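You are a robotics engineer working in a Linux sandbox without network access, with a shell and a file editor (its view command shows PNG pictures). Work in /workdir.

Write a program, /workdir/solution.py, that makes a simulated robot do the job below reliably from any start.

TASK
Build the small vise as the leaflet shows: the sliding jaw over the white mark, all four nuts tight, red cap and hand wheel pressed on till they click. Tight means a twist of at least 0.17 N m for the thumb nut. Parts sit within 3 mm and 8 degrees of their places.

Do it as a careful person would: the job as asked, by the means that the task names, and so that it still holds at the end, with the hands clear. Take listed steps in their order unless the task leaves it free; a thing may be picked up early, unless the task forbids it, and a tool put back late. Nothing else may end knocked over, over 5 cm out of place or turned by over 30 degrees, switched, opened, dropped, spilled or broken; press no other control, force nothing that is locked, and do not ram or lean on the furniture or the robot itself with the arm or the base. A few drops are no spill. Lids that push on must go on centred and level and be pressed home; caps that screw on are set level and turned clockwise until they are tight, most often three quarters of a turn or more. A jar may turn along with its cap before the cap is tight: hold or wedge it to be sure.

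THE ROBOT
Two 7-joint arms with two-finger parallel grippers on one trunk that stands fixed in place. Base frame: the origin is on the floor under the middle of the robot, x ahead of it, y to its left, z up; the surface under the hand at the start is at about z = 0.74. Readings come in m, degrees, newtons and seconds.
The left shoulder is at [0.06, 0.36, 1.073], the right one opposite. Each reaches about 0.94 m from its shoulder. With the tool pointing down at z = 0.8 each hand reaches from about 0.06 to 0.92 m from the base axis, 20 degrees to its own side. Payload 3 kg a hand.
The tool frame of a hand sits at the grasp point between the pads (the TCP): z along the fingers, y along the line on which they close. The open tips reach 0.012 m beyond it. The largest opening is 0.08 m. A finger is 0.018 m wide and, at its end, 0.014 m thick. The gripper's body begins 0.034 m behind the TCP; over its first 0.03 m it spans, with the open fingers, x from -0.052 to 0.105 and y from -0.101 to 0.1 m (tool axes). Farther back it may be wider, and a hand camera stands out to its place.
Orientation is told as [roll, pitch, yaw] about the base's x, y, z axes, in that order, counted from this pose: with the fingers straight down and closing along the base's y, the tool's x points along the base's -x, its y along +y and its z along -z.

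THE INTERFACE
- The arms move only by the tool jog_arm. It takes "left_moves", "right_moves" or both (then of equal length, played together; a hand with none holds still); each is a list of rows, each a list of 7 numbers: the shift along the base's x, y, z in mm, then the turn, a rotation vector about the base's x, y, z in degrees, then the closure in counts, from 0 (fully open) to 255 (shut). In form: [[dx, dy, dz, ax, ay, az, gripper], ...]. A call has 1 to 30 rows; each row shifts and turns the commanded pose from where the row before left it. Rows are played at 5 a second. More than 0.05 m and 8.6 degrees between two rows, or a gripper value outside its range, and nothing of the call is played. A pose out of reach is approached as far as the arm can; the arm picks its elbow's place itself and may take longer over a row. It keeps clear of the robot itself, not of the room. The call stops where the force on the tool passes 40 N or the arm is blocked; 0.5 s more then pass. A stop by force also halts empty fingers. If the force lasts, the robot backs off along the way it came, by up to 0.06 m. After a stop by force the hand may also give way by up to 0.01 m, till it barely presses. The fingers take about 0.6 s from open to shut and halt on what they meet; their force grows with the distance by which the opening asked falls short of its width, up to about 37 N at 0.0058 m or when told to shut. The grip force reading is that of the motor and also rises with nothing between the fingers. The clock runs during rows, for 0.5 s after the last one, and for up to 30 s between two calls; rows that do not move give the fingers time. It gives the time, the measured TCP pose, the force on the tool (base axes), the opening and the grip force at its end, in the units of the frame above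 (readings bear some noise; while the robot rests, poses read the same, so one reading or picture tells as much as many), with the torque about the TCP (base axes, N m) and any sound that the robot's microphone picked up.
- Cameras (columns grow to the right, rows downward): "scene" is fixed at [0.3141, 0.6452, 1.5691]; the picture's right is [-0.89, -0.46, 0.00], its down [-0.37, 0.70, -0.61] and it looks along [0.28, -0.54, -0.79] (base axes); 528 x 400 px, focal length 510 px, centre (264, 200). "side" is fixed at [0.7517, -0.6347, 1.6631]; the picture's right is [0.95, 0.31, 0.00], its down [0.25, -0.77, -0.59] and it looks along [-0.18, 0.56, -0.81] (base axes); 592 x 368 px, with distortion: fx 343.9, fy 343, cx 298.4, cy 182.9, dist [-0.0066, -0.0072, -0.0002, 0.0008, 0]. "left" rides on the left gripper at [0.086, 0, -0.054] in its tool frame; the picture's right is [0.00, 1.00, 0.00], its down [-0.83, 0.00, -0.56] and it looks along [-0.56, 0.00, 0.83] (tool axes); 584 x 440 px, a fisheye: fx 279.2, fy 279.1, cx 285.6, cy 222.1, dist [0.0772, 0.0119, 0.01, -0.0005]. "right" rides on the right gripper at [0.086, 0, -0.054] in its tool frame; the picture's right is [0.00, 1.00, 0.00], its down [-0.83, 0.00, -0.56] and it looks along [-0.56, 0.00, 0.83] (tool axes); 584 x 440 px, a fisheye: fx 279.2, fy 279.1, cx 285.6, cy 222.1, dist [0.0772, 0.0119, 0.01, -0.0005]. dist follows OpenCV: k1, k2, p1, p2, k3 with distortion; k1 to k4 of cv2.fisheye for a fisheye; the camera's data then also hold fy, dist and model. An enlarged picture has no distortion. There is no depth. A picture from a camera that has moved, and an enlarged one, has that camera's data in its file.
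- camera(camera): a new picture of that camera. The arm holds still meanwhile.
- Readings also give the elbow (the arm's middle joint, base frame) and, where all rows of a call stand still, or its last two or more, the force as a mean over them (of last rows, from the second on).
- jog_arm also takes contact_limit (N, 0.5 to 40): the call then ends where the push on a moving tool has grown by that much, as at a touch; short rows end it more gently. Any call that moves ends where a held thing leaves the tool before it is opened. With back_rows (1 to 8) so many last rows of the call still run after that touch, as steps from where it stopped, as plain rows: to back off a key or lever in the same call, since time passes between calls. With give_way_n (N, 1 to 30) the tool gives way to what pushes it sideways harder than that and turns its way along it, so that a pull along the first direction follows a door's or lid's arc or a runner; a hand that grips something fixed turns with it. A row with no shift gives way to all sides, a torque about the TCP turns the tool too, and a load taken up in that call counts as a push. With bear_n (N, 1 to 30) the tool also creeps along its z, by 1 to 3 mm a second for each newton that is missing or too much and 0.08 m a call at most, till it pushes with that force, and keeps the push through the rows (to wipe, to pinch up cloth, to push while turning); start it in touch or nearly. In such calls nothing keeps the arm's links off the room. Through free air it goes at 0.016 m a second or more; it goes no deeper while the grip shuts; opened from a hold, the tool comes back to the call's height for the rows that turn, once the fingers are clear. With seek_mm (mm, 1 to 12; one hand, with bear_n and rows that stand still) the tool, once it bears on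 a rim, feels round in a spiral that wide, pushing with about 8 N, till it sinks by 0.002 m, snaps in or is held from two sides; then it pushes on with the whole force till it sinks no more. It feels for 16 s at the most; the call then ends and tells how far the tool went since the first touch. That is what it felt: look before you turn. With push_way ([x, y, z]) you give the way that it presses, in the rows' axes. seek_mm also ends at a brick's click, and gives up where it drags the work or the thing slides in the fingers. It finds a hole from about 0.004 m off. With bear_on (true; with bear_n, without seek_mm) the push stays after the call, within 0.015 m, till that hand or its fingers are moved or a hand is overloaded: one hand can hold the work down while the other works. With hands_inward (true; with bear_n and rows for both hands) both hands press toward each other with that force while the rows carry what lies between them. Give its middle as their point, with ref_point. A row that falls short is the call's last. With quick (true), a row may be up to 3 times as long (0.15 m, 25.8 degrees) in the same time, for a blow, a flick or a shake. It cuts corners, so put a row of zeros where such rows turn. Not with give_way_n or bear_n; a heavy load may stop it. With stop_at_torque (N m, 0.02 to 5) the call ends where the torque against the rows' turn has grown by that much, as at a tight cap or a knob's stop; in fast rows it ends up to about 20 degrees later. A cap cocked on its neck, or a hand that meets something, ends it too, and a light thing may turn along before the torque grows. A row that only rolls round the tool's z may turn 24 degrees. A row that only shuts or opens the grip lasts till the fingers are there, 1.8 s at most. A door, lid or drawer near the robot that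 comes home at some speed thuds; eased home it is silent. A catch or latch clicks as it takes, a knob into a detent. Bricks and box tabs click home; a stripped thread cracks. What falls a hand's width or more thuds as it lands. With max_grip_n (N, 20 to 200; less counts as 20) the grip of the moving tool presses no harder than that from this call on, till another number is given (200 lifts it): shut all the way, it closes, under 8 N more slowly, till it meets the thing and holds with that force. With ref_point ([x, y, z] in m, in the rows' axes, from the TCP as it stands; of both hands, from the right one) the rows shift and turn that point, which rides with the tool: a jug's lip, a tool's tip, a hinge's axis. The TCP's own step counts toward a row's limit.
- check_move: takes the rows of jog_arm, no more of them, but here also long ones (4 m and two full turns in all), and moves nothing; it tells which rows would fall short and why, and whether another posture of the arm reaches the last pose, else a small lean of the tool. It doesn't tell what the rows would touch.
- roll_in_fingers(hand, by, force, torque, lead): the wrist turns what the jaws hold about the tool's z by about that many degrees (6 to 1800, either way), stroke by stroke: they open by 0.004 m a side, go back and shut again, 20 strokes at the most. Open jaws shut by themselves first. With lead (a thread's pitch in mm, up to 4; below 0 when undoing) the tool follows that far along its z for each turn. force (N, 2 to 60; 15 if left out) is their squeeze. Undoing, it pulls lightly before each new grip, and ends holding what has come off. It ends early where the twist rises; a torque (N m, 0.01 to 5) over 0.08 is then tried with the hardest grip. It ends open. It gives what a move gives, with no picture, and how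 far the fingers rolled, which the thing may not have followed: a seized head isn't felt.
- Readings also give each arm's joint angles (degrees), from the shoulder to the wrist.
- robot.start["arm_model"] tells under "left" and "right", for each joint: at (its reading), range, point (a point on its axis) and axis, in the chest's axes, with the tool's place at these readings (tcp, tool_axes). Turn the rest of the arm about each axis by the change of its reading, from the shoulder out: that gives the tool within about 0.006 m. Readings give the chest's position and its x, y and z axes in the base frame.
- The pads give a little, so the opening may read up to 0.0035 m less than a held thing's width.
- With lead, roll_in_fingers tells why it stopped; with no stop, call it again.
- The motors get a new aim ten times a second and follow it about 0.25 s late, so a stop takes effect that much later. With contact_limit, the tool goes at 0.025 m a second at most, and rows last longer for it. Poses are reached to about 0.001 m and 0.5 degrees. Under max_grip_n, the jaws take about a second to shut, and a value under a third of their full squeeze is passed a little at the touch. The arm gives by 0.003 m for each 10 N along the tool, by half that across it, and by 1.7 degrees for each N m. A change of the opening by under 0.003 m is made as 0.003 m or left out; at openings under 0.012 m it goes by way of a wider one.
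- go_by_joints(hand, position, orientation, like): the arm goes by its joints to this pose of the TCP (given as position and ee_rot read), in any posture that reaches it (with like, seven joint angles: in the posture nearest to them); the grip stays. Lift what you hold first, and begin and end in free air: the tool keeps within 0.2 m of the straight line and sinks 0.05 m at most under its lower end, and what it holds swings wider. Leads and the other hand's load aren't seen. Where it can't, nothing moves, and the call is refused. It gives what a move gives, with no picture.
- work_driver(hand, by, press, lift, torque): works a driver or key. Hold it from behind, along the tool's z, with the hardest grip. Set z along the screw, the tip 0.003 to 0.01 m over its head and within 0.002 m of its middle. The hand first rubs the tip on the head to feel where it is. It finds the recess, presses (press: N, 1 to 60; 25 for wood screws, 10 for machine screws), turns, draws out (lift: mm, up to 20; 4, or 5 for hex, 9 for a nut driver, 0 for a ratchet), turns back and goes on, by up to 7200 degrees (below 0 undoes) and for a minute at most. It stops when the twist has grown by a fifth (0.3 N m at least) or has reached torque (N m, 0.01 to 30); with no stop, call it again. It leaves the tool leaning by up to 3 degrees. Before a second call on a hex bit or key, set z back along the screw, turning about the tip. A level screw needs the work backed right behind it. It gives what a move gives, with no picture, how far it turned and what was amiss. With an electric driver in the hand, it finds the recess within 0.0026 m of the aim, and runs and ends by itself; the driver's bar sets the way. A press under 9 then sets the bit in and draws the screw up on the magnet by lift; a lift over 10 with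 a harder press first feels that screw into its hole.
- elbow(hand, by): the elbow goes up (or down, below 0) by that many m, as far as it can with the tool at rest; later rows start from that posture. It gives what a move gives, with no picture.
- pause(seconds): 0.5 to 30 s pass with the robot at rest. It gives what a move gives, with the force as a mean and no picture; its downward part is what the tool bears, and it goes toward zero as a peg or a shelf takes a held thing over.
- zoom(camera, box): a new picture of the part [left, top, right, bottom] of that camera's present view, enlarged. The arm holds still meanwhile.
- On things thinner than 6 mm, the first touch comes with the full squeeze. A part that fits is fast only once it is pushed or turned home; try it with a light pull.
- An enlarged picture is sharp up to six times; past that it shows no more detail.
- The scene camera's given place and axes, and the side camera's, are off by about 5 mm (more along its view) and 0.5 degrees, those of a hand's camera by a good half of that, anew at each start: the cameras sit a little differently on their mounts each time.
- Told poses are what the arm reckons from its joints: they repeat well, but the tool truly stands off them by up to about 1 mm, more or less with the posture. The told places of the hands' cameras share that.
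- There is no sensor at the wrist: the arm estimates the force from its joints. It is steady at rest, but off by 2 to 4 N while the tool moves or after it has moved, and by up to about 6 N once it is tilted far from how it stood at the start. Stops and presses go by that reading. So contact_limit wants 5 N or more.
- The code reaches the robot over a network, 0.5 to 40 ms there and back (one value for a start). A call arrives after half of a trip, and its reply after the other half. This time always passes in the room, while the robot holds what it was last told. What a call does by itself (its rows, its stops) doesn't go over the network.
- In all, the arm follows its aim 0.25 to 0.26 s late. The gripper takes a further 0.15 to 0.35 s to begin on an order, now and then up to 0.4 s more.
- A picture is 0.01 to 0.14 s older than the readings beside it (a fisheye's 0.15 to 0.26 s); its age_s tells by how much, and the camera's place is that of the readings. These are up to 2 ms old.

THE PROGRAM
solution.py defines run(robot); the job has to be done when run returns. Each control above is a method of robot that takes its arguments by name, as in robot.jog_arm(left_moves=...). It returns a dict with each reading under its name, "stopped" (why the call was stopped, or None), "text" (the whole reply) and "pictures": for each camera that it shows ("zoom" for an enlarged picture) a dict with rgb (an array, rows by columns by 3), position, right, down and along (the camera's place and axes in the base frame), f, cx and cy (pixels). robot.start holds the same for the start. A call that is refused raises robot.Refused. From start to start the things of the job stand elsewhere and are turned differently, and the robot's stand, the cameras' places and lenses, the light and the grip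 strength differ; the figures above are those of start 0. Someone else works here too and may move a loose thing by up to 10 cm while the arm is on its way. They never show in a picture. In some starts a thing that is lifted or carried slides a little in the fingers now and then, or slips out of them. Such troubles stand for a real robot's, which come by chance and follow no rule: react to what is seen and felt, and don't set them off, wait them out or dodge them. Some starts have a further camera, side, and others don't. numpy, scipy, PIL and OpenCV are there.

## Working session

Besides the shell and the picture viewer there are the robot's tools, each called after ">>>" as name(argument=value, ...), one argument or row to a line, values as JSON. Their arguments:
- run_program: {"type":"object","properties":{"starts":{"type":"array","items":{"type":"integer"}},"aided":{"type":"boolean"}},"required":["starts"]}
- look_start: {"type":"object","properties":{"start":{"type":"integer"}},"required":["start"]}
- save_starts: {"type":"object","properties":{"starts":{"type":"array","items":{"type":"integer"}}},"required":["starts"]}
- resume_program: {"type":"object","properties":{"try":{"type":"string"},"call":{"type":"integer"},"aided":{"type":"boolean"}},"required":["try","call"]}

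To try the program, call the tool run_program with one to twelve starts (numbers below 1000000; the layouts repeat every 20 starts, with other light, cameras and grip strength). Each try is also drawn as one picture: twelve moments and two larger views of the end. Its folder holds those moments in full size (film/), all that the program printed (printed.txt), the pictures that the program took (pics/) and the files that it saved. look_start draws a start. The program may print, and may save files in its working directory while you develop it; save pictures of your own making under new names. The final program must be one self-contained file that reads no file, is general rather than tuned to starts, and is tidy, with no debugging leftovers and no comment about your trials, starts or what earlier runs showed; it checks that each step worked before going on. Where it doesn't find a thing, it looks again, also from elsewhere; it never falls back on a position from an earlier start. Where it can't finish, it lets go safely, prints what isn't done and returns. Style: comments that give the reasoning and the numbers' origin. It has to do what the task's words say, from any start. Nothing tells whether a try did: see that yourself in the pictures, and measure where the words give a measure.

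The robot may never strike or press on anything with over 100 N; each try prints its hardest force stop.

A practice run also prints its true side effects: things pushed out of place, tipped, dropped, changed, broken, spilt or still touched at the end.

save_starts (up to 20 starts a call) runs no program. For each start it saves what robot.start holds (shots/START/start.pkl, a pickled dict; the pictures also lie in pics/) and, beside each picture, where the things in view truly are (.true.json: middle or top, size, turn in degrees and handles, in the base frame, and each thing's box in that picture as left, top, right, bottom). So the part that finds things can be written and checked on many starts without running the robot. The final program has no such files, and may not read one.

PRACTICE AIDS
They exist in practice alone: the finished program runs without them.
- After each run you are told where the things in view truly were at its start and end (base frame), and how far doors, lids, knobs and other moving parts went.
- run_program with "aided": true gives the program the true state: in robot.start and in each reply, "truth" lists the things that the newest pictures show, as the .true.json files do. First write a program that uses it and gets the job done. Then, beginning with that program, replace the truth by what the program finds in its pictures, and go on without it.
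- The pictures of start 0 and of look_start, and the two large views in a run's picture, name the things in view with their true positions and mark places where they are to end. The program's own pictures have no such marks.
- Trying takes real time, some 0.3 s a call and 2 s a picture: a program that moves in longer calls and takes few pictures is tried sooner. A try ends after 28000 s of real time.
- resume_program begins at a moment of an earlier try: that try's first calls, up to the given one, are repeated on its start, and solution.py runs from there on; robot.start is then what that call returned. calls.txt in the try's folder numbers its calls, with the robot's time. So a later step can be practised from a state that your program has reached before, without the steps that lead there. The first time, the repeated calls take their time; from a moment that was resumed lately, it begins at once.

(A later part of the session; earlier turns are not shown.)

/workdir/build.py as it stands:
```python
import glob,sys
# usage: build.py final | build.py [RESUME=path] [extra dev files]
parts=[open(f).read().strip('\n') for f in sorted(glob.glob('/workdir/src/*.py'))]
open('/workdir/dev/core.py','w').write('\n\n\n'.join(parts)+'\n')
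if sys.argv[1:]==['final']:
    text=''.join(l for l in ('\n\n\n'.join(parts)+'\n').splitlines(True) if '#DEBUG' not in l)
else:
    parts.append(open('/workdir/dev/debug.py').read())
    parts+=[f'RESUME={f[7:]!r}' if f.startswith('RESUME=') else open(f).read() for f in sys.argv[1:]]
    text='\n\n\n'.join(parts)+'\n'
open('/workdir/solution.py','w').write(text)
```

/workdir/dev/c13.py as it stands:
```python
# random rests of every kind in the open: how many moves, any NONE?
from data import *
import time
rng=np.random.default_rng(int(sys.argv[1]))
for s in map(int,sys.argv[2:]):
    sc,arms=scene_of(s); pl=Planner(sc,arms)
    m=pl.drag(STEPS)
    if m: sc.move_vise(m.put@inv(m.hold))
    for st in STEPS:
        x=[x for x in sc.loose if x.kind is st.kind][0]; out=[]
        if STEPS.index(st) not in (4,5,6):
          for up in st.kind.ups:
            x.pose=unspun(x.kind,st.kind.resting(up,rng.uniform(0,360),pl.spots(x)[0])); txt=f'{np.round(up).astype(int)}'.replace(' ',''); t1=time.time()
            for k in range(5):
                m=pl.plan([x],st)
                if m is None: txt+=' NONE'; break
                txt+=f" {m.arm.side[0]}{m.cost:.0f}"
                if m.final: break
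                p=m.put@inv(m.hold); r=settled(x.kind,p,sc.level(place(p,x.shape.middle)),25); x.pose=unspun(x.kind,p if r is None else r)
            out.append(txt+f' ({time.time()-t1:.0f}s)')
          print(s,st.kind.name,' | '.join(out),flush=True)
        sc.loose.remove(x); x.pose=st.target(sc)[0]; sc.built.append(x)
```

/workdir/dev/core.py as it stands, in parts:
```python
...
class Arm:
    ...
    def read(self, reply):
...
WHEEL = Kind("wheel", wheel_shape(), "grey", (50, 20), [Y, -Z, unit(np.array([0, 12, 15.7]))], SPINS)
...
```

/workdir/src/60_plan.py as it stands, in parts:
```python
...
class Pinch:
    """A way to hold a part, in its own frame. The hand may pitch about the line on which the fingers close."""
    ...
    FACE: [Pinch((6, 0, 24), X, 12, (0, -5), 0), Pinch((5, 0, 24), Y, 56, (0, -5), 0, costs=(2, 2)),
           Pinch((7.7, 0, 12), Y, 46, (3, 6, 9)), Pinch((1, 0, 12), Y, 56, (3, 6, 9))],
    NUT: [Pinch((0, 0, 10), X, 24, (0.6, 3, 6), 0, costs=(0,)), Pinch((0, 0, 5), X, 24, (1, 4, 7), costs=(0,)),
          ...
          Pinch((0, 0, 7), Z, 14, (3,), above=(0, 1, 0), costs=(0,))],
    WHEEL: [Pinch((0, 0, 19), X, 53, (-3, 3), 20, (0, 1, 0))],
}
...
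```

```bash
cd /workdir; python - <<'E'
import re
p='src/60_plan.py'; s=open(p).read()
s=s.replace("""           Pinch((7.7, 0, 12), Y, 46, (3, 6, 9)), Pinch((1, 0, 12), Y, 56, (3, 6, 9))],""","""           Pinch((11, 0, 12), Y, 46, (3, 6, 9)), Pinch((4, 0, 12), Y, 46, (3, 6, 9)), Pinch((1, 0, 12), Y, 56, (3, 6, 9))],""")
s=s.replace("""    WHEEL: [Pinch((0, 0, 19), X, 53, (-3, 3), 20, (0, 1, 0))],""","""    WHEEL: [Pinch((0, 0, 19), X, 53, (-3, 3), 20, (0, 1, 0)), Pinch((0, 0, 16), X, 53, (3, 6), above=(0, 1, 0))],""")
open(p,'w').write(s)
E
python build.py; cd dev; export OMP_NUM_THREADS=1; (timeout 550 python c11.py 9 > /tmp/a.txt 2>&1 &) ; timeout 550 python c13.py 1 0; cat /tmp/a.txt
```

```text
0 spindle [010] l4 (0s)
0 fixed jaw [001] l3 (0s) | [00-1] r15 l8 (1s) | [100] l19 l8 (1s) | [-100] l14 r8 (1s) | [010] r5 (0s) | [0-10] r8 r1 (1s)
0 keep [001] r0 (0s) | [100] r14 l7 (2s) | [010] l7 (0s)
0 nut [001] r1 (0s) | [011] r5 (0s) | [010] r8 r4 (2s) | [00-1] r19 r10 r1 (5s)
0 saddle [001] l1 (0s) | [100] l9 r1 (2s) | [-100] l7 l1 (2s) | [010] l7 r1 (2s) | [0-10] l8 r1 (2s)
0 sliding jaw [001] r1 (0s) | [00-1] l15 r8 (2s) | [100] l20 l10 (2s) | [-100] r19 l10 (2s) | [010] l8 (0s) | [0-10] r6 r1 (1s)
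0 cap [001] r0 (0s) | [010] r7 r1 (3s) | [00-1] r15 l7 l0 (11s)
0 face [001] r1 (0s) | [100] r10 r1 (2s) | [-100] l10 r1 (2s)
0 face [001] r4 (0s) | [100] r11 r4 (2s) | [-100] r11 r4 (2s)
0 wheel [010] l1 (0s) | [00-1] r7 r1 (4s) | [011] r5 (0s)
9 20s h0.0 | 5s | spin r4 | fixe l4 | keep l2 | nut r1 | nut r1 | nut r21 | nut r33[5s](31>50 t10) r11[4s](10>23 t10) r6 | sadd r1 | slid l1 | cap r1 | face l1 | face l14(21>50 t20) r4 | whee r1
```

```bash
cd /workdir; ls runs | tr '\n' ' '; ls dev | tr '\n' ' '; echo; grep -h -A12 "^STEP 3" runs/020_start0/log.txt | cut -c1-260 | head -5; grep -h "rolled\|twisted\|roll_in" runs/020_start0/log.txt | cut -c1-330 | head -24
```

```text
002_start0 003_start5 004_start11 005_start11 006_start8 007_start11 008_start11 009_start11 010_start10 010_start12 010_start4 011_start11 012_start11 013_start11 014_start11 015_start11 016_start0 016_start1 016_start2 016_start3 016_start4 016_start5 016_start6 016_start7 016_start8 016_start9 017_start10 017_start11 017_start12 017_start13 017_start14 017_start15 017_start16 017_start17 017_start18 017_start19 018_start0 018_start11 018_start2 018_start3 019_start11 020_start0 020_start11 020_start12 020_start2 020_start3 020_start4 020_start5 020_start6 021_start4 022_start4 023_start4 __pycache__ c1.py c10.py c11.py c12.py c13.py c2.py c3.py c4.py c5.py c6.py c7.py c8.py c9.py core.py data.py debug.py e1.py e2.py e3.py e4.py e5.py e6.py e7.py elib.py head.py lib.py lib0.py m1.py m2.py m20.py m21.py m22.py m3.py m4.py m5.py m6.py m7.py measure.py n1.py n2.py src_020 t1.py 
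STEP 3 nut call 142 real 380 sim 199
 move right nut final cost 1.0 w 24 hold [ 0.  0. 17.] pick [ 552.19 -316.72  774.57] 1 put [747.93 -55.85 835.33] 0
   inspect nut moved [ 1.01  0.13 -2.51] axis 1.0 up 0.5 share 0.67
     pic 13
   settled True [ 552.64 -316.7   755.79] r[  0.07   0.13 108.22]
   # 164 roll_in_fingers fingers rolled: 1020.0 | strokes: 7  
  rolled 2.9 n 164 pos [747.4 -55.4 833.9] off [0.25 0.25 4.53] [  -0.14   -0.33 -119.92] F [-0.4  1.6  0.6] T [-0.01 -0.12 -0.05] gap 37.4
   # 166 roll_in_fingers fingers rolled: 1020.0 | strokes: 7  
  rolled 0.0 n 166 pos [747.3 -55.6 830.8] off [0.15 0.05 1.43] [   0.71   -0.18 -120.22] F [1.5 2.5 0.6] T [-0.2   0.06 -0.09] gap 38.4
   # 168 roll_in_fingers fingers rolled: 229.0 | strokes: 4 | stopped: the twist at the wrist rose to the torque asked for  
  rolled -0.6 n 168 pos [747.7 -55.2 828.8] off [ 0.55  0.45 -0.57] [  0.07  -0.41 -53.02] F [1.  1.2 1.2] T [-0.03  0.08 -0.02] gap 38.4
  twisted n 171 pos [746.6 -55.3 829.6] off [-0.55  0.35  0.23] [  0.05   0.13 -21.72] F [1.3 5.1 1. ] T [-0.17  0.12  0.09] gap 23.3
   # 199 roll_in_fingers fingers rolled: 861.0 | strokes: 7  
  rolled 3.3 n 199 pos [715.1 -95.3 833.6] off [0.1  0.59 5.08] [   0.22   -0.14 -138.66] F [0.4 1.6 1.3] T [-0.07  0.07 -0.08] gap 37.4
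   # 201 roll_in_fingers fingers rolled: 1030.0 | strokes: 7  
  rolled 0.4 n 201 pos [715.2 -96.1 828.9] off [ 0.2  -0.21  0.38] [  -0.11    0.06 -130.36] F [-1.1  2.8  0.8] T [-0.22 -0.09 -0.05] gap 37.4
   # 203 roll_in_fingers fingers rolled: 987.0 | strokes: 8  
  rolled -2.3 n 203 pos [715.1 -96.2 827.7] off [ 0.1  -0.31 -0.82] [  0.06   0.55 -86.26] F [0.7 1.6 1.7] T [-0.11  0.11 -0.1 ] gap 37.8
   # 205 roll_in_fingers fingers rolled: 487.0 | strokes: 8  
  rolled -3.6 n 205 pos [715.1 -96.  828. ] off [ 0.1  -0.11 -0.52] [-0.45  0.25 47.64] F [-1.1  0.8  0. ] T [-0.12 -0.11 -0.11] gap 38.5
   # 207 roll_in_fingers fingers rolled: 271.0 | strokes: 6 | stopped: the twist at the wrist rose to the torque asked for  
  rolled -4.4 n 207 pos [715.3 -97.2 829.9] off [ 0.3  -1.31  1.38] [  0.07   0.33 -98.06] F [-0.2  3.5  1.8] T [-0.28  0.04 -0.1 ] gap 38.2
  twisted n 210 pos [714.6 -96.1 829.1] off [-0.4  -0.21  0.58] [ -0.1   -0.22 -68.06] F [ 0.9 -1.8 -0.3] T [ 0.07 -0.07  0.24] gap 23.3
   # 238 roll_in_fingers fingers rolled: 1040.0 | strokes: 7  
  rolled 2.8 n 238 pos [616.7  48.7 817.1] off [0.26 0.55 4.09] [   0.79    0.7  -140.3 ] F [-0.3  2.1  1.6] T [-0.16 -0.04 -0.06] gap 37.4
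   # 240 roll_in_fingers fingers rolled: 1040.0 | strokes: 7  
  rolled -0.1 n 240 pos [616.8  48.8 812.7] off [ 0.36  0.65 -0.31] [  -0.5    -0.24 -140.7 ] F [1.  2.1 1.9] T [-0.04  0.05 -0.06] gap 37.4
   # 242 roll_in_fingers fingers rolled: 173.0 | strokes: 6 | stopped: the twist at the wrist rose to the torque asked for  
  rolled -0.6 n 242 pos [616.9  48.5 811.7] off [ 0.46  0.35 -1.31] [ 0.1  -0.02 57.3 ] F [0.9 2.5 1.9] T [-0.2   0.08 -0.13] gap 37.3
```

```bash
cd /workdir; for s in 0 5; do awk '/^STEP 9/,/^STEP 10/' runs/020_start$s/log.txt | grep -v "pic \|settled" | cut -c1-200 | tail -16;  awk '/^STEP 12/,/^END/' runs/020_start$s/log.txt | grep -v "pic \|settled" | cut -c1-200 | tail -18; done; cat runs/023_*/log.txt | cut -c1-260 | head -40; ls -t dev/*.py | head
```

```text
   host [ 0.03 -0.33  0.03] r[ 0. -0. -0.] 0.41
   in hand [-0.1   0.01  0.09] r[-0.06 -0.14 -0.  ] 0.7 [0.65, 0.69, 0.7]
   vise [0.07 0.16 0.05] r[ 0.01 -0.1   0.08] [0.58, 0.58, 0.58] z 740.4
   host [ 0.05  0.14 -0.  ] r[-0.  0. -0.] 0.24
  lined up n 434 pos [646.3  -9.4 840. ] off [ 0.03 -0.23  0.01] [-0.16  0.02 -0.15] F [1.4 3.2 2.9] T [-0.27  0.14  0.05] gap 20.5
   # 435 jog_arm stopped in row 8 (right hand): the force on the tool changed by as much as was asked; the commanded pose now lies on the row's line, as far along as the tool got  
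  advanced n 436 pos [646.7  -8.9 829.8] off [0.42 0.26 1.31] [ 0.01 -0.25  0.35] F [0.6 2.2 2.9] T [-0.08  0.07 -0.12] gap 20.5
  press n 438 pos [646.9  -8.8 829.7] off [ 0.2  0.1 -0.1] [ 0.08 -0.06 -0.  ] F [0.6 1.3 5.1] T [-0.05  0.06 -0.1 ] gap 20.5
  press n 440 pos [646.8  -8.7 829.6] off [ 0.1  0.2 -0.2] [ 0.1 -0.2  0. ] F [0.7 1.3 8.5] T [-0.07  0.07 -0.11] gap 20.5
  press n 442 pos [647.   -8.7 829.5] off [ 0.3  0.2 -0.3] [ 0.17 -0.26  0.  ] F [-0.6  0.3 12.1] T [-0.07  0.09 -0.11] gap 20.5
  press n 444 pos [647.2  -8.6 829.5] off [ 0.5  0.3 -0.3] [ 0.17 -0.26  0.  ] F [-2.7 -0.9 15.9] T [-0.09  0.1  -0.1 ] gap 20.5
   # 445 jog_arm heard: snap  
  press n 446 pos [646.8  -8.6 828.3] off [ 0.1  0.3 -1.5] [ 0.17 -0.26 -0.1 ] F [-4.6 -0.8 18.8] T [-0.17  0.14 -0.11] gap 20.5
   vise [-0.31 -0.61 -0.63] r[-0.09  0.2  -0.2 ] [0.53, 0.53, 0.48] z 739.8
   check [-0.04  1.27  0.9 ] tilt 0.7 [0.72, 0.71, 0.71, 0.17]
STEP 10 face call 453 real 2151 sim 1450
   in hand [-0.16  0.01  0.18] r[-0.   -0.11 -0.06] 0.58 [0.56, 0.58, 0.58]
   vise [-0.88  0.25 -0.62] r[-0.06 -0.01 -1.04] [0.42, 0.18, 0.3] z 740.1
  lined up n 531 pos [550.1  71.1 776.7] off [-0.31 -0.95  0.17] [-0.16 -0.08  0.07] F [-0.8  1.2  1.5] T [-0.03  0.08 -0.03] gap 52.6
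   # 532 jog_arm stopped in row 4 (right hand): the force on the tool changed by as much as was asked; the commanded pose now lies on the row's line, as far along as the tool got  
  advanced n 533 pos [550.5  71.1 776.7] off [-9.89  7.37  0.18] [-0.16 -0.08  0.07] F [-0.1  2.3  1.5] T [-0.13 -0.02 -0.08] gap 52.6
   # 534 jog_arm the right tool went since the first touch: [0.0066, -0.0073, 0.0007] | stopped in row 5 (right hand): it sank and bears again, or is held from two sides; the commanded pose is now the
   # 535 jog_arm stopped in row 3 (right hand): the force on the tool changed by as much as was asked; the commanded pose now lies on the row's line, as far along as the tool got  
  advanced n 536 pos [557.5  64.  777.4] off [-2.89  0.27  0.88] [0.15 0.44 0.48] F [-1.3  2.   1.7] T [-0.08  0.03 -0.02] gap 52.6
  press n 538 pos [557.6  63.8 777.4] off [ 0.1 -0.2  0. ] [0.06 0.08 0.2 ] F [-4.6  4.3  1.9] T [-0.12  0.01 -0.01] gap 52.6
  press n 540 pos [557.6  63.6 777.4] off [ 0.1 -0.4  0. ] [0.06 0.08 0.3 ] F [-6.1  7.3  1.6] T [-0.12 -0.01  0.01] gap 52.6
  press n 542 pos [557.7  63.7 777.4] off [ 0.2 -0.3  0. ] [0.05 0.22 0.3 ] F [-8.9  7.6  2.4] T [-0.14  0.   -0.03] gap 52.6
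  press n 544 pos [557.6  63.7 777.3] off [ 0.1 -0.3 -0.1] [0.05 0.22 0.3 ] F [-12.6   9.4   3.2] T [-0.14 -0.02 -0.07] gap 52.6
  press n 546 pos [557.7  63.6 777.1] off [ 0.2 -0.4 -0.3] [ 0.  -0.   0.2] F [-16.    9.2   3.7] T [ 0.03  0.08 -0.08] gap 52.6
   # 547 jog_arm heard: snap  
  press n 548 pos [558.2  62.7 777.5] off [ 0.7 -1.3  0.1] [ 0.08 -0.06  0.5 ] F [-17.   10.4   4.1] T [-0.04  0.13 -0.16] gap 52.6
   vise [ 0.11  0.31 -0.23] r[ 0.1  -0.02  1.1 ] [0.56, 0.57, 0.56] z 739.9
   check [-0.94 -0.76  1.31] tilt 0.3 [0.6, 0.58, 0.62, 0.16]
END 0 real 2365 sim 1617
   in hand [-0.03  0.02  0.01] r[ 0.01 -0.14 -0.  ] 0.61 [0.59, 0.61, 0.61]
   vise [-0.14  0.03  0.16] r[-0.02  0.02 -0.01] [0.55, 0.55, 0.26] z 740.3
   host [0.44 0.25 0.01] r[-0.    0.01 -0.  ] 0.28
  lined up n 663 pos [476.4  74.4 840.2] off [ 0.09  0.21 -0.04] [ 0.08 -0.06 -0.16] F [ 1.1 -0.5  0.7] T [-0.02  0.07  0.1 ] gap 20.8
   # 664 jog_arm stopped in row 8 (right hand): the force on the tool changed by as much as was asked; the commanded pose now lies on the row's line, as far along as the tool got  
  advanced n 665 pos [475.8  73.9 830. ] off [-0.54 -0.29  1.26] [ 0.08 -0.06 -0.16] F [0.6 1.4 1.4] T [-0.13  0.21 -0.09] gap 20.8
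  press n 667 pos [476.2  74.3 829.8] off [ 0.4  0.4 -0.2] [ 0.09 -0.04 -0.  ] F [0.7 1.  4.9] T [-0.15  0.26 -0.05] gap 20.8
  press n 669 pos [476.4  74.3 829.9] off [ 0.6  0.4 -0.1] [ 0.15 -0.16  0.  ] F [0.1 0.2 8.2] T [-0.06  0.27 -0.03] gap 20.8
  press n 671 pos [476.5  74.3 829.9] off [ 0.7  0.4 -0.1] [ 0.15 -0.16  0.  ] F [-1.  -1.1 12.3] T [-0.06  0.28 -0.03] gap 20.8
  press n 673 pos [476.7  74.5 829.8] off [ 0.9  0.6 -0.2] [ 0.25 -0.2   0.  ] F [-2.  -2.3 16.6] T [-0.08  0.31 -0.03] gap 20.8
  press n 675 pos [477.2  74.8 829.5] off [ 1.4  0.9 -0.5] [ 0.25 -0.2   0.  ] F [-2.8 -3.2 20.3] T [-0.11  0.3  -0.02] gap 20.8
   # 676 jog_arm heard: snap  
  press n 677 pos [477.3  75.  828.3] off [ 1.5  1.1 -1.7] [ 0.19 -0.07  0.4 ] F [-3.9 -4.4 23.7] T [-0.09  0.2  -0.03] gap 20.8
   vise [-0.76 -0.57 -0.04] r[0.08 0.01 0.4 ] [0.52, 0.52, 0.52] z 740.2
   check [-0.83 -0.38 -0.11] tilt 0.6 [0.76, 0.76, 0.16, 0.21]
STEP 10 face call 684 real 2141 sim 1699
   vise [-4.03 -1.48 -1.86] r[-0.12 -0.08  1.34] [0.63, 0.64, 0.63] z 739.2
   in hand [-0.17 -0.03  0.2 ] r[ 0.01 -0.09 -0.16] 0.56 [0.51, 0.55, 0.56]
   vise [0.6  0.68 0.75] r[ 0.04  0.01 -0.9 ] [0.54, 0.43, 0.35] z 740.0
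  lined up n 762 pos [593.1 128.1 787.3] off [0.16 0.12 0.24] [0.11 0.1  0.14] F [2.8 1.8 1.5] T [-0.35  0.26  0.16] gap 52.2
   # 763 jog_arm stopped in row 8 (right hand): the force on the tool changed by as much as was asked; the commanded pose now lies on the row's line, as far along as the tool got  
  advanced n 764 pos [584.4 123.9 788.3] off [3.24 1.41 1.23] [ 0.1  -0.12 -0.05] F [2.7 1.2 3.5] T [-0.04  0.4   0.13] gap 52.2
   # 765 jog_arm the right tool went since the first touch: [-0.0015, -0.0007, 0.0037]  
   # 766 jog_arm stopped in row 4 (right hand): the force on the tool changed by as much as was asked; the commanded pose now lies on the row's line, as far along as the tool got  
  advanced n 767 pos [582.9 123.3 792.4] off [1.74 0.81 5.33] [-1.34 -0.56 -0.02] F [ 6.2  3.1 -3.3] T [-0.18  0.14  0.04] gap 51.5
  press n 769 pos [582.9 123.  792.6] off [ 0.  -0.3  0.2] [ 0.17 -0.14 -0.01] F [ 9.9  6.4 -3.6] T [-0.13  0.15  0.03] gap 51.5
  press n 771 pos [582.8 122.8 792.6] off [-0.1 -0.5  0.2] [ 0.26 -0.32 -0.11] F [13.7  8.6 -4.7] T [-0.1   0.09  0.02] gap 51.5
  press n 773 pos [581.3 122.2 793.7] off [-1.6 -1.1  1.3] [ 0.34 -0.51 -0.11] F [16.4  9.6 -3.6] T [-0.24  0.05  0.03] gap 51.2
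  press n 775 pos [580.2 121.5 794.5] off [-2.7 -1.8  2.1] [ 0.34 -0.51 -0.11] F [15.  10.2 -2.2] T [-0.27  0.    0.04] gap 50.9
   # 776 jog_arm heard: snap  
  press n 777 pos [577.5 120.2 795.3] off [-5.4 -3.1  2.9] [ 0.43 -0.47 -0.12] F [15.9  9.3  0.7] T [-0.07  0.19  0.06] gap 50.6
   vise [ 0.83 -0.51 -0.7 ] r[ 0.1  -0.16  0.42] [0.52, 0.48, 0.52] z 739.3
   check [-1.32 -1.2   0.9 ] tilt 1.2 [0.63, 0.62, 0.16, 0.34]
END 0 real 2394 sim 1880
begin n 1 pos [ 458.4 -115.7  819.8] F [-0.6  0.4  0.1] T [ 0.09 -0.25  0.02] gap 24.1
  truth [array([ 460., -119.,  811.]), array([433.,  49., 819.])]
   # 3 jog_arm the left tool went since the first touch: [-0.0008, 0.0014, -0.0024] | stopped in row 5 (left hand): it sank and bears again, or is held from two sides; the commanded pose is now the measured one  
seek n 4 pos [ 457.4 -114.4  817.3] off [-1.   1.3 -2.5] [-0.51 -0.33  0.2 ] F [-1.1  0.7 -1.6] T [-0.04 -0.34  0.  ] gap 23.4
  truth [array([ 459., -116.,  809.]), array([433.,  49., 819.])]
   # 7 jog_arm the left tool went since the first touch: [0.0002, -0.0001, -0.0007] | stopped in row 5 (left hand): it sank and bears again, or is held from two sides; the commanded pose is now the measured one  
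seek n 8 pos [ 457.7 -114.7  816.7] off [-0.7  1.  -3.1] [-0.83 -0.34 -2.7 ] F [-1.5  0.4 -0.4] T [-0.04 -0.26  0.08] gap 23.4
  truth [array([ 459., -116.,  809.]), array([433.,  49., 819.])]
turned 30 n 12 pos [ 458.9 -114.2  816.8] off [ 0.5  1.5 -3. ] [ -0.54  -0.58 -32.79] F [1.7 0.2 2.2] T [-0.18 -0.11  0.03] gap 23.4
   pulled n 14 pos [ 458.8 -114.2  816.9] off [-0.1  0.   0.1] [0. 0. 0.] F [ 4.3 -3.9 -8.4] T [-0.18 -0.21  0.06] gap 23.4
turned 60 n 18 pos [ 460.  -114.9  816.8] off [ 1.6  0.8 -3. ] [ -0.35  -1.01 -62.39] F [ 3.6 -1.6  3. ] T [-0.03 -0.24  0.15] gap 23.4
   pulled n 20 pos [ 459.9 -114.9  816.8] off [-0.1  0.   0. ] [ 0.  -0.  -0.4] F [ 7.2 -6.8 -9.9] T [ 0.03 -0.21  0.16] gap 23.4
turned 90 n 24 pos [ 460.7 -115.9  816.7] off [ 2.3 -0.2 -3.1] [ -0.11  -1.41 -92.89] F [ 5.7 -2.   3.2] T [-0.18 -0.14  0.03] gap 23.4
   pulled n 26 pos [ 460.1 -115.9  816.6] off [-0.6  0.  -0.1] [ 0.07 -0.19  0.1 ] F [ 8.  -5.4 -8.6] T [-0.14 -0.16  0.04] gap 23.4
  truth [array([ 458., -116.,  809.]), array([433.,  49., 819.])]
dev/core.py
dev/c13.py
dev/c11.py
dev/m22.py
dev/m21.py
dev/m20.py
dev/lib.py
dev/n2.py
dev/n1.py
dev/debug.py
```

```bash
cd /workdir; for s in 0 2 3 4 5 6 11 12; do echo "== $s"; grep -h "^TROUBLE\|out of reach\|left the tool\|thud\|untwist\|  route" runs/020_start$s/log.txt | cut -c1-330; done
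```

```text
== 0
TROUBLE nut it is no longer where it was seen call 270
== 2
TROUBLE nut the fingers did not close on it call 152
   # 232 jog_arm right hand out of reach, approached as far as the arm can: row 4 (row 4: joint 7 at its end (1 is at the shoulder); short by 0.0 m and 8.0 degrees) [-66.0, -36.2, 36.5, 142.0, 22.1, 69.8, -43.1] [100.0, 84.9, -83.6, 111.5, 88.2, 82.6, 118.5]
   # 234 jog_arm right hand out of reach, approached as far as the arm can: row 3 (row 3: joint 7 at its end (1 is at the shoulder); short by 0.0 m and 5.0 degrees) [-65.9, -36.2, 36.4, 142.1, 22.0, 69.8, -43.1] [100.7, 87.9, -85.0, 111.7, 90.7, 84.4, 118.6]
   # 267 jog_arm right hand out of reach, approached as far as the arm can: row 4 (row 4: joint 7 at its end (1 is at the shoulder); short by 0.0 m and 8.0 degrees) [-65.6, -36.0, 36.2, 142.1, 21.8, 69.7, -42.9] [98.8, 87.6, -84.7, 103.3, 89.1, 83.8, 118.9]
   # 269 jog_arm right hand out of reach, approached as far as the arm can: row 3 (row 3: joint 7 at its end (1 is at the shoulder); short by 0.0 m and 5.0 degrees) [-65.4, -36.0, 36.0, 142.1, 21.7, 69.7, -42.8] [98.9, 88.4, -85.1, 103.3, 89.5, 84.4, 118.9]
  untwist False : [-24.9, -28.6, 0.8, 143.0, 0.4, 65.3, -24.2]
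   # 299 jog_arm heard: thud | stopped in row 18 (left hand): the held thing left the tool; the commanded pose is now the measured one  
TROUBLE nut the arm was stopped on its way call 299
TROUBLE nut no hand can take it and fit it call 370
   # 491 jog_arm stopped in row 3 (right hand): the held thing left the tool; the commanded pose is now the measured one  
TROUBLE nut the arm was stopped on its way call 491
TROUBLE nut no hand can take it and fit it call 553
TROUBLE nut no hand can take it and fit it call 613
== 3
   # 235 jog_arm right hand out of reach, approached as far as the arm can: row 4 (row 4: joint 7 at its end (1 is at the shoulder); short by 0.0 m and 8.0 degrees) [-21.1, -28.5, -2.6, 142.7, -1.5, 65.6, -23.2] [87.5, 80.8, -78.8, 109.8, 85.6, 76.6, 118.8]
   # 237 jog_arm right hand out of reach, approached as far as the arm can: row 3 (row 3: joint 7 at its end (1 is at the shoulder); short by 0.0 m and 5.0 degrees) [-21.1, -28.5, -2.7, 142.7, -1.5, 65.6, -23.2] [88.3, 84.3, -80.5, 109.9, 88.2, 79.0, 118.6]
TROUBLE nut the fingers did not close on it call 257
TROUBLE nut it does not get tight call 345
TROUBLE nut no hand can take it and fit it call 402
== 4
   # 164 jog_arm right hand out of reach, approached as far as the arm can: row 4 (row 4: joint 7 at its end (1 is at the shoulder); short by 0.0 m and 7.0 degrees) [-7.9, -29.0, -14.4, 142.3, -7.3, 66.4, -17.6] [121.4, 84.2, -83.8, 120.4, 89.1, 81.4, 118.5]
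   # 166 jog_arm right hand out of reach, approached as far as the arm can: row 3 (row 3: joint 7 at its end (1 is at the shoulder); short by 0.0 m and 4.0 degrees) [-7.9, -29.0, -14.4, 142.3, -7.3, 66.4, -17.5] [121.5, 87.1, -84.6, 120.2, 90.8, 83.5, 118.7]
   # 199 jog_arm right hand out of reach, approached as far as the arm can: row 4 (row 4: joint 7 at its end (1 is at the shoulder); short by 0.0 m and 6.0 degrees) [-7.9, -29.0, -14.4, 142.3, -7.3, 66.4, -17.6] [112.2, 84.4, -82.9, 111.4, 87.6, 81.0, 118.7]
   # 201 jog_arm right hand out of reach, approached as far as the arm can: row 3 (row 3: joint 7 at its end (1 is at the shoulder); short by 0.0 m and 4.0 degrees) [-7.9, -29.0, -14.4, 142.3, -7.3, 66.4, -17.6] [112.3, 85.9, -83.4, 111.5, 89.1, 82.0, 118.7]
  untwist False : [-24.9, -28.4, 1.0, 142.7, 0.1, 65.8, -23.9]
TROUBLE nut it does not get tight call 267
   # 327 jog_arm left hand out of reach, approached as far as the arm can: row 4 (row 4: the arm would meet the other arm; short by 0.012 m and 0.0 degrees) [-63.6, -39.3, 132.4, 114.3, 2.6, 33.0, 79.5] [-31.5, -28.7, 6.8, 142.9, 3.6, 65.7, -27.0]
TROUBLE nut the arm was stopped on its way call 327
   # 383 jog_arm left hand out of reach, approached as far as the arm can: row 4 (row 4: the arm would meet the other arm; short by 0.02 m and 1.0 degrees) [-59.5, -40.8, 128.4, 115.8, 7.2, 32.8, 76.5] [-40.3, -29.5, 14.6, 142.8, 7.9, 65.9, -30.8]
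TROUBLE nut the arm was stopped on its way call 383
== 5
   # 152 jog_arm heard: thud | stopped in row 7 (left hand): the held thing left the tool; the commanded pose is now the measured one  
TROUBLE nut the arm was stopped on its way call 152
   # 233 jog_arm right hand out of reach, approached as far as the arm can: row 5 (row 5: joint 7 at its end (1 is at the shoulder); short by 0.0 m and 8.0 degrees) [-39.1, -29.3, 13.7, 142.8, 7.4, 65.7, -30.2] [129.3, 77.7, -82.0, 131.7, 86.0, 75.7, 118.8]
   # 235 jog_arm right hand out of reach, approached as far as the arm can: row 3 (row 3: joint 7 at its end (1 is at the shoulder); short by 0.0 m and 5.0 degrees) [-39.1, -29.3, 13.6, 142.8, 7.4, 65.7, -30.2] [129.8, 84.2, -83.7, 131.5, 89.7, 81.6, 118.8]
   # 274 jog_arm left hand out of reach, approached as far as the arm can: row 4 (row 4: joint 7 at its end (1 is at the shoulder); short by 0.001 m and 6.0 degrees) [-45.0, 76.9, 82.8, 142.4, -87.8, 75.2, -208.7] [44.4, -54.4, -54.0, 139.4, -41.6, 82.6, 12.2]
  untwist False : [-25.1, -28.4, 1.2, 142.4, 0.3, 66.2, -24.0]
TROUBLE nut it is no longer where it was seen call 306
TROUBLE nut the fingers met something call 369
TROUBLE nut it is no longer where it was seen call 479
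== 6
TROUBLE spindle it does not sit in its place call 86
TROUBLE spindle it is not in sight call 139
TROUBLE spindle it is not in sight call 191
== 11
  untwist True : [-144.9, 46.2, 131.1, 140.7, -34.0, 76.3, 5.5]
  untwist False : [-23.4, -28.6, -0.4, 142.9, -0.2, 65.6, -23.8]
   # 212 jog_arm right hand out of reach, approached as far as the arm can: row 4 (row 4: joint 7 at its end (1 is at the shoulder); short by 0.0 m and 7.0 degrees) [-25.0, -28.3, 0.9, 142.6, 0.5, 65.8, -24.4] [117.4, 83.7, -82.6, 110.9, 87.5, 81.1, 118.5]
   # 214 jog_arm right hand out of reach, approached as far as the arm can: row 3 (row 3: joint 7 at its end (1 is at the shoulder); short by 0.0 m and 5.0 degrees) [-25.0, -28.3, 0.9, 142.6, 0.5, 65.8, -24.4] [118.2, 87.7, -84.4, 110.9, 90.5, 83.6, 118.6]
  untwist False : [-24.9, -28.4, 0.7, 142.7, 0.5, 65.9, -24.7]
== 12
TROUBLE nut the fingers did not close on it call 186
TROUBLE nut it does not sit in its place call 278
   # 342 jog_arm stopped in row 5 (left hand): the held thing left the tool; the commanded pose is now the measured one  
TROUBLE nut it did not come up call 342
```

```bash
cd /workdir; cat dev/n2.py | head -40; grep -h "^STEP\|lined up\|advanced\|check\|first touch" runs/020_start0/log.txt runs/020_start5/log.txt runs/020_start11/log.txt | grep -v "^STEP [3-6]" | cut -c1-150 | awk '/^STEP/{s=$3$4} /^STEP/{next} {print s, $0}' | grep -v "^keep.*nut" | grep "^sliding\|^fixed\|^face\|^sadd\|^spin" | cut -c1-170
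```

```text
def nuts(robot):
    return [(np.array(t['centre'])*1000) for t in robot.truth or [] if 'nut' in t['name'] and t['centre'][2]>.8]
def run(robot):
    robot = Spy(robot); job = Job(robot)
    arm = [a for a in job.arms if 22 < a.gap < 25][0]
    arm.opening = 0
    def look(tag):
        v = arm.look(place(arm.pose, grid((-25,25),(-25,25),(-10,25)))); cv2.imwrite(f'{tag}.jpg', v.rgb[...,::-1]); log('  truth', nuts(robot))
    arm.wait(); st(arm, 'begin'); look('a')
    base = arm.pose.copy()
    arm.play([arm.aim]*5, bear_n=8, seek_mm=3); arm.wait(); st(arm, 'seek', base); look('b')
    arm.play([arm.aim]*5, bear_n=8, seek_mm=3); arm.wait(); st(arm, 'seek', base); look('c')
    def pull():
        here = arm.pose.copy(); arm.aim = here
        arm.go(moved(here, 6*Z), step=2); arm.wait(); st(arm, '   pulled', here)
        arm.go(here, step=2); arm.wait()
    for k in range(3):
        arm.play([arm.aim @ frame(turn(a*Z)) for a in (0,6,12,18,24,30)], bear_n=4)
        arm.wait(); st(arm, f'turned {30*k+30}', base)
        pull()
    look('d')
spindlecall   lined up n 77 pos [644.5  -6.9 800.5] off [ 0.12 -0.26  0.2 ] [ 0.02  0.09 -0.02] F [ 0.2 -0.5 -1. ] T [-0.2   0.16  0.05] gap 11.6
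spindlecall   advanced n 79 pos [644.7  -7.  782.3] off [ 0.37 -0.42 -0.5 ] [-0.02 -0.13  0.08] F [-2.4  1.2  4.5] T [ 0.06 -0.13  0.28] gap 11.6
spindlecall    check [-0.97  0.36 -0.05] tilt 0.2 [0.36, 0.35, 0.2, 0.24]
fixedjaw   lined up n 104 pos [730.3 -74.8 845.2] off [-0.24  0.03  0.21] [0.15 0.24 0.33] F [ 0.  -1.  -1.8] T [-0.04 -0.13  0.15] gap 34.1
fixedjaw   advanced n 106 pos [730.3 -75.1 806.9] off [-0.27 -0.24  0.41] [-0.02 -0.14 -0.07] F [0.7 0.4 3.8] T [-0.18  0.16  0.05] gap 34.1
fixedjaw    check [0.19 0.16 0.16] tilt 0.4 [0.8, 0.8, 0.75, 0.3]
saddlecall   lined up n 378 pos [647.1  -8.4 839.3] off [-0.18  0.46  0.45] [ 0.19  0.25 -0.06] F [ 0.  -1.5 -2.1] T [-0.05  0.16  0.27] gap 11.6
saddlecall   advanced n 380 pos [646.9  -8.6 813.2] off [-0.34  0.34  1.85] [-0.07 -0.09 -0.11] F [-0.9 -2.  -2.6] T [-0.14  0.27  0.14] gap 11.6
saddlecall    check [ 0.13 -0.23  1.07] tilt 0.7 [0.71, 0.71, 0.71, 0.71]
slidingjaw   lined up n 407 pos [646.1  -7.3 848.1] off [-0.03  0.35 -0.24] [-0.05  0.06  0.1 ] F [ 1.   1.4 -0.3] T [-0.02  0.06 -0.02] gap 42.1
slidingjaw   advanced n 409 pos [646.   -7.6 807.1] off [-0.12  0.06  0.26] [ 0.27 -0.19  0.  ] F [-0.3  0.7  5.2] T [ 0.19  0.05 -0.07] gap 42.1
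slidingjaw    check [ 0.42 -0.16  0.26] tilt 0.4 [0.72, 0.72, 0.71, 0.2]
facecall   lined up n 472 pos [711.  -61.2 841.3] off [ 0.19 -0.03 -0.37] [0.08 0.15 0.13] F [-0.2  1.   2. ] T [-0.07 -0.11 -0.07] gap 11.6
facecall   advanced n 474 pos [711.  -60.9 838.8] off [ 0.16  0.2  11.63] [ 0.05 -0.21  0.12] F [1.1 1.8 2.2] T [-0.17  0.04 -0.04] gap 11.6
facecall    # 475 jog_arm the right tool went since the first touch: [0.0007, 0.0006, -0.014] | stopped in row 5 (right hand): it sank and bears again, or is h
facecall   advanced n 477 pos [711.9 -60.1 824.4] off [ 1.06  1.   -2.77] [ 0.13 -0.27  0.02] F [3.9 3.9 0.1] T [-0.1  -0.03 -0.03] gap 11.6
facecall    check [0.1  0.2  0.25] tilt 0.2 [0.7, 0.67, 0.39, 0.46]
facecall   lined up n 503 pos [664.8 -23.  842.1] off [-0.62  0.14 -0.05] [ 0.13  0.23 -0.02] F [ 0.3 -1.8 -0.6] T [0.14 0.32 0.31] gap 55.6
facecall   advanced n 505 pos [665.6 -23.1 824.9] off [ 0.15  0.03 -2.75] [ 0.    0.08 -0.02] F [ 0.5 -2.  -0.3] T [0.07 0.09 0.07] gap 55.6
facecall    check [-0.    0.36  0.03] tilt 1.0 [0.57, 0.57, 0.22, 0.2]
spindlecall   lined up n 78 pos [481.4  76.4 799.6] off [-0.29 -0.09 -0.25] [-0.19 -0.13 -0.29] F [ 0.3  0.2 -1. ] T [ 0.02 -0.08 -0.08] gap 11.8
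spindlecall   advanced n 80 pos [481.4  76.3 782.3] off [-0.36 -0.21 -0.05] [-0.27  0.05  0.01] F [-0.1  0.4  0.1] T [ 0.01 -0.13  0.13] gap 11.8
spindlecall    check [-0.53 -0.51 -0.06] tilt 0.4 [0.31, 0.35, 0.33, 0.27]
fixedjaw   lined up n 105 pos [380.7  29.9 844.5] off [-0.22  0.02 -0.39] [-0.11  0.09 -0.33] F [ 0.7  1.1 -1.9] T [-0.11  0.02  0.  ] gap 34.2
fixedjaw   advanced n 107 pos [381.   29.9 807.2] off [0.09 0.06 0.81] [ 0.06 -0.04  0.23] F [-0.5  0.  -1.7] T [ 0.03 -0.18 -0.03] gap 34.2
fixedjaw    check [0.77 0.15 0.22] tilt 0.3 [0.82, 0.82, 0.82, 0.82]
saddlecall   lined up n 609 pos [476.2  74.7 855.3] off [-0.46 -0.11 -0.27] [-0.01 -0.08 -0.19] F [ 1.4 -0.4 -2.8] T [-0.19  0.14  0.12] gap 11.2
saddlecall   advanced n 611 pos [477.   74.5 829.8] off [ 0.34 -0.26  1.73] [-0.01 -0.08  0.31] F [ 0.8  0.9 -2.5] T [-0.26  0.2   0.2 ] gap 11.2
saddlecall    check [-0.14 -0.06  1.81] tilt 0.7 [0.84, 0.84, 0.82, 0.24]
slidingjaw   lined up n 636 pos [477.1  75.5 848.7] off [-0.13 -0.22  0.42] [-0.11 -0.04  0.02] F [ 1.2  0.7 -0.8] T [-0.2   0.15  0.02] gap 42.2
slidingjaw   advanced n 638 pos [477.5  75.9 807.2] off [0.28 0.31 0.42] [-0.11 -0.04  0.02] F [ 0.8  1.3 -1.9] T [-0.38  0.22  0.05] gap 42.2
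slidingjaw    check [0.13 0.12 0.08] tilt 0.3 [0.68, 0.68, 0.61, 0.35]
facecall   lined up n 704 pos [402.2  40.4 840.6] off [0.23 0.18 0.14] [-0.09 -0.1   0.15] F [ 0.5  0.6 -0.1] T [-0.17  0.04  0.17] gap 11.8
facecall   advanced n 706 pos [402.3  40.5 824.1] off [ 0.4   0.33 -1.86] [-0.09 -0.1  -0.35] F [0.  1.9 4.8] T [-0.04  0.08 -0.02] gap 11.8
facecall    check [-0.1  -0.42 -0.35] tilt 0.5 [0.7, 0.7, 0.55, 0.36]
facecall   lined up n 731 pos [454.6  65.1 842.5] off [-0.38  0.25  0.16] [ 0.13 -0.38  0.  ] F [-1.4  0.2  1.3] T [-0.05 -0.25  0.15] gap 55.7
facecall   advanced n 733 pos [454.9  64.9 839.7] off [-0.06  0.03 11.86] [ 0.13 -0.38  0.  ] F [-2.3  0.7  2.7] T [-0.08 -0.22  0.15] gap 55.7
facecall    # 734 jog_arm the left tool went since the first touch: [-0.0023, 0.0003, -0.0153] | stopped in row 5 (left hand): it sank and bears again, or is h
facecall   advanced n 736 pos [455.   64.8 825.5] off [ 0.04 -0.07 -2.34] [0.32 0.15 0.3 ] F [-1.   1.  -0.2] T [-0.18 -0.14  0.03] gap 55.7
facecall    check [-0.02  0.09 -1.47] tilt 2.0 [0.69, 0.71, 0.22, 0.21]
spindlecall   lined up n 78 pos [531.5  29.4 800.2] off [ 0.24 -0.32  0.27] [-0.   -0.17  0.  ] F [ 1.5  0.5 -1.9] T [-0.08  0.21 -0.26] gap 11.6
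spindlecall   advanced n 80 pos [531.   29.6 790.6] off [-0.36 -0.11  8.17] [ 0.   -0.39  0.11] F [ 0.6  0.5 -1.2] T [-0.17 -0.08 -0.17] gap 11.6
spindlecall    # 81 jog_arm the left tool went since the first touch: [-0.0012, -0.0002, -0.0021] | stopped in row 5 (left hand): it sank and bears again, or is h
spindlecall   advanced n 83 pos [530.9  29.3 781.5] off [-0.46 -0.41 -0.93] [0.08 0.01 0.1 ] F [0.8 0.1 1.5] T [ 0.01 -0.2  -0.12] gap 11.6
spindlecall    check [-0.07 -0.39 -0.18] tilt 0.2 [0.31, 0.3, 0.26, 0.25]
fixedjaw   lined up n 108 pos [429.9  79.6 843.7] off [-0.93  0.02 -0.49] [ 0.08 -0.01 -0.15] F [ 1.   0.1 -1.6] T [ 0.08  0.05 -0.22] gap 34.2
fixedjaw   advanced n 110 pos [430.7  79.7 806.3] off [-0.13  0.17  0.61] [ 0.08 -0.01  0.35] F [ 0.8 -0.9 -2.1] T [ 0.2  -0.02 -0.25] gap 34.2
fixedjaw    check [-0.07  0.49  0.68] tilt 0.4 [0.8, 0.8, 0.8, 0.15]
saddlecall   lined up n 320 pos [526.2  31.2 838.8] off [ 0.4  -0.5  -0.21] [-0.07  0.52 -0.13] F [ 1.9  0.8 -1. ] T [-0.33  0.15 -0.37] gap 11.9
saddlecall   advanced n 322 pos [526.2  31.2 812.8] off [ 0.38 -0.57  1.29] [-0.11 -0.02 -0.13] F [ 0.8 -1.  -1.2] T [0.17 0.1  0.  ] gap 11.9
saddlecall    check [ 0.79 -0.6   1.55] tilt 0.7 [0.71, 0.7, 0.71, 0.67]
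slidingjaw   lined up n 349 pos [527.8  30.2 848.9] off [ 0.18 -0.05  0.26] [ 0.13  0.26 -0.32] F [-1.9  0.9 -1.4] T [ 0.04 -0.07 -0.03] gap 42.0
slidingjaw   advanced n 351 pos [528.4  30.1 806.8] off [ 0.77 -0.06 -0.34] [-0.05  0.12 -0.02] F [-1.4 -1.9  4.4] T [0.44 0.08 0.07] gap 42.0
slidingjaw    check [ 0.53 -0.1   0.17] tilt 0.3 [0.67, 0.71, 0.66, 0.29]
facecall   lined up n 414 pos [450.7  66.8 840.2] off [-0.13 -0.59  0.29] [-0.09 -0.17 -0.03] F [ 0.4  2.1 -0.5] T [-0.25  0.18 -0.24] gap 11.6
facecall   advanced n 416 pos [451.   67.  838.3] off [ 0.26 -0.4  12.89] [-0.   -0.21 -0.03] F [ 1.6  0.3 -0.3] T [-0.01  0.13 -0.16] gap 11.6
facecall    # 417 jog_arm the left tool went since the first touch: [-0.0003, 0.0, 0.0002] | stopped in row 5 (left hand): it sank and bears again, or is held 
facecall   advanced n 419 pos [450.7  66.9 824.3] off [-0.04 -0.5  -1.11] [ 0.13 -0.16 -0.03] F [ 1.8 -0.2  2.8] T [-0.09 -0.05 -0.09] gap 11.6
facecall    check [ 0.01 -0.63  0.07] tilt 0.5 [0.55, 0.58, 0.46, 0.38]
facecall   lined up n 444 pos [503.5  42.2 840.9] off [-0.23 -0.6   0.13] [ 0.02 -0.06 -0.05] F [ 1.6 -0.1 -0.1] T [-0.01  0.   -0.27] gap 55.7
facecall   advanced n 446 pos [504.1  42.9 824.5] off [ 0.33  0.15 -1.77] [-0.11 -0.11  0.05] F [1.  0.  4.5] T [ 0.01 -0.19 -0.14] gap 55.7
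facecall    check [-0.42 -0.21 -1.08] tilt 0.3 [0.77, 0.77, 0.49, 0.28]
```

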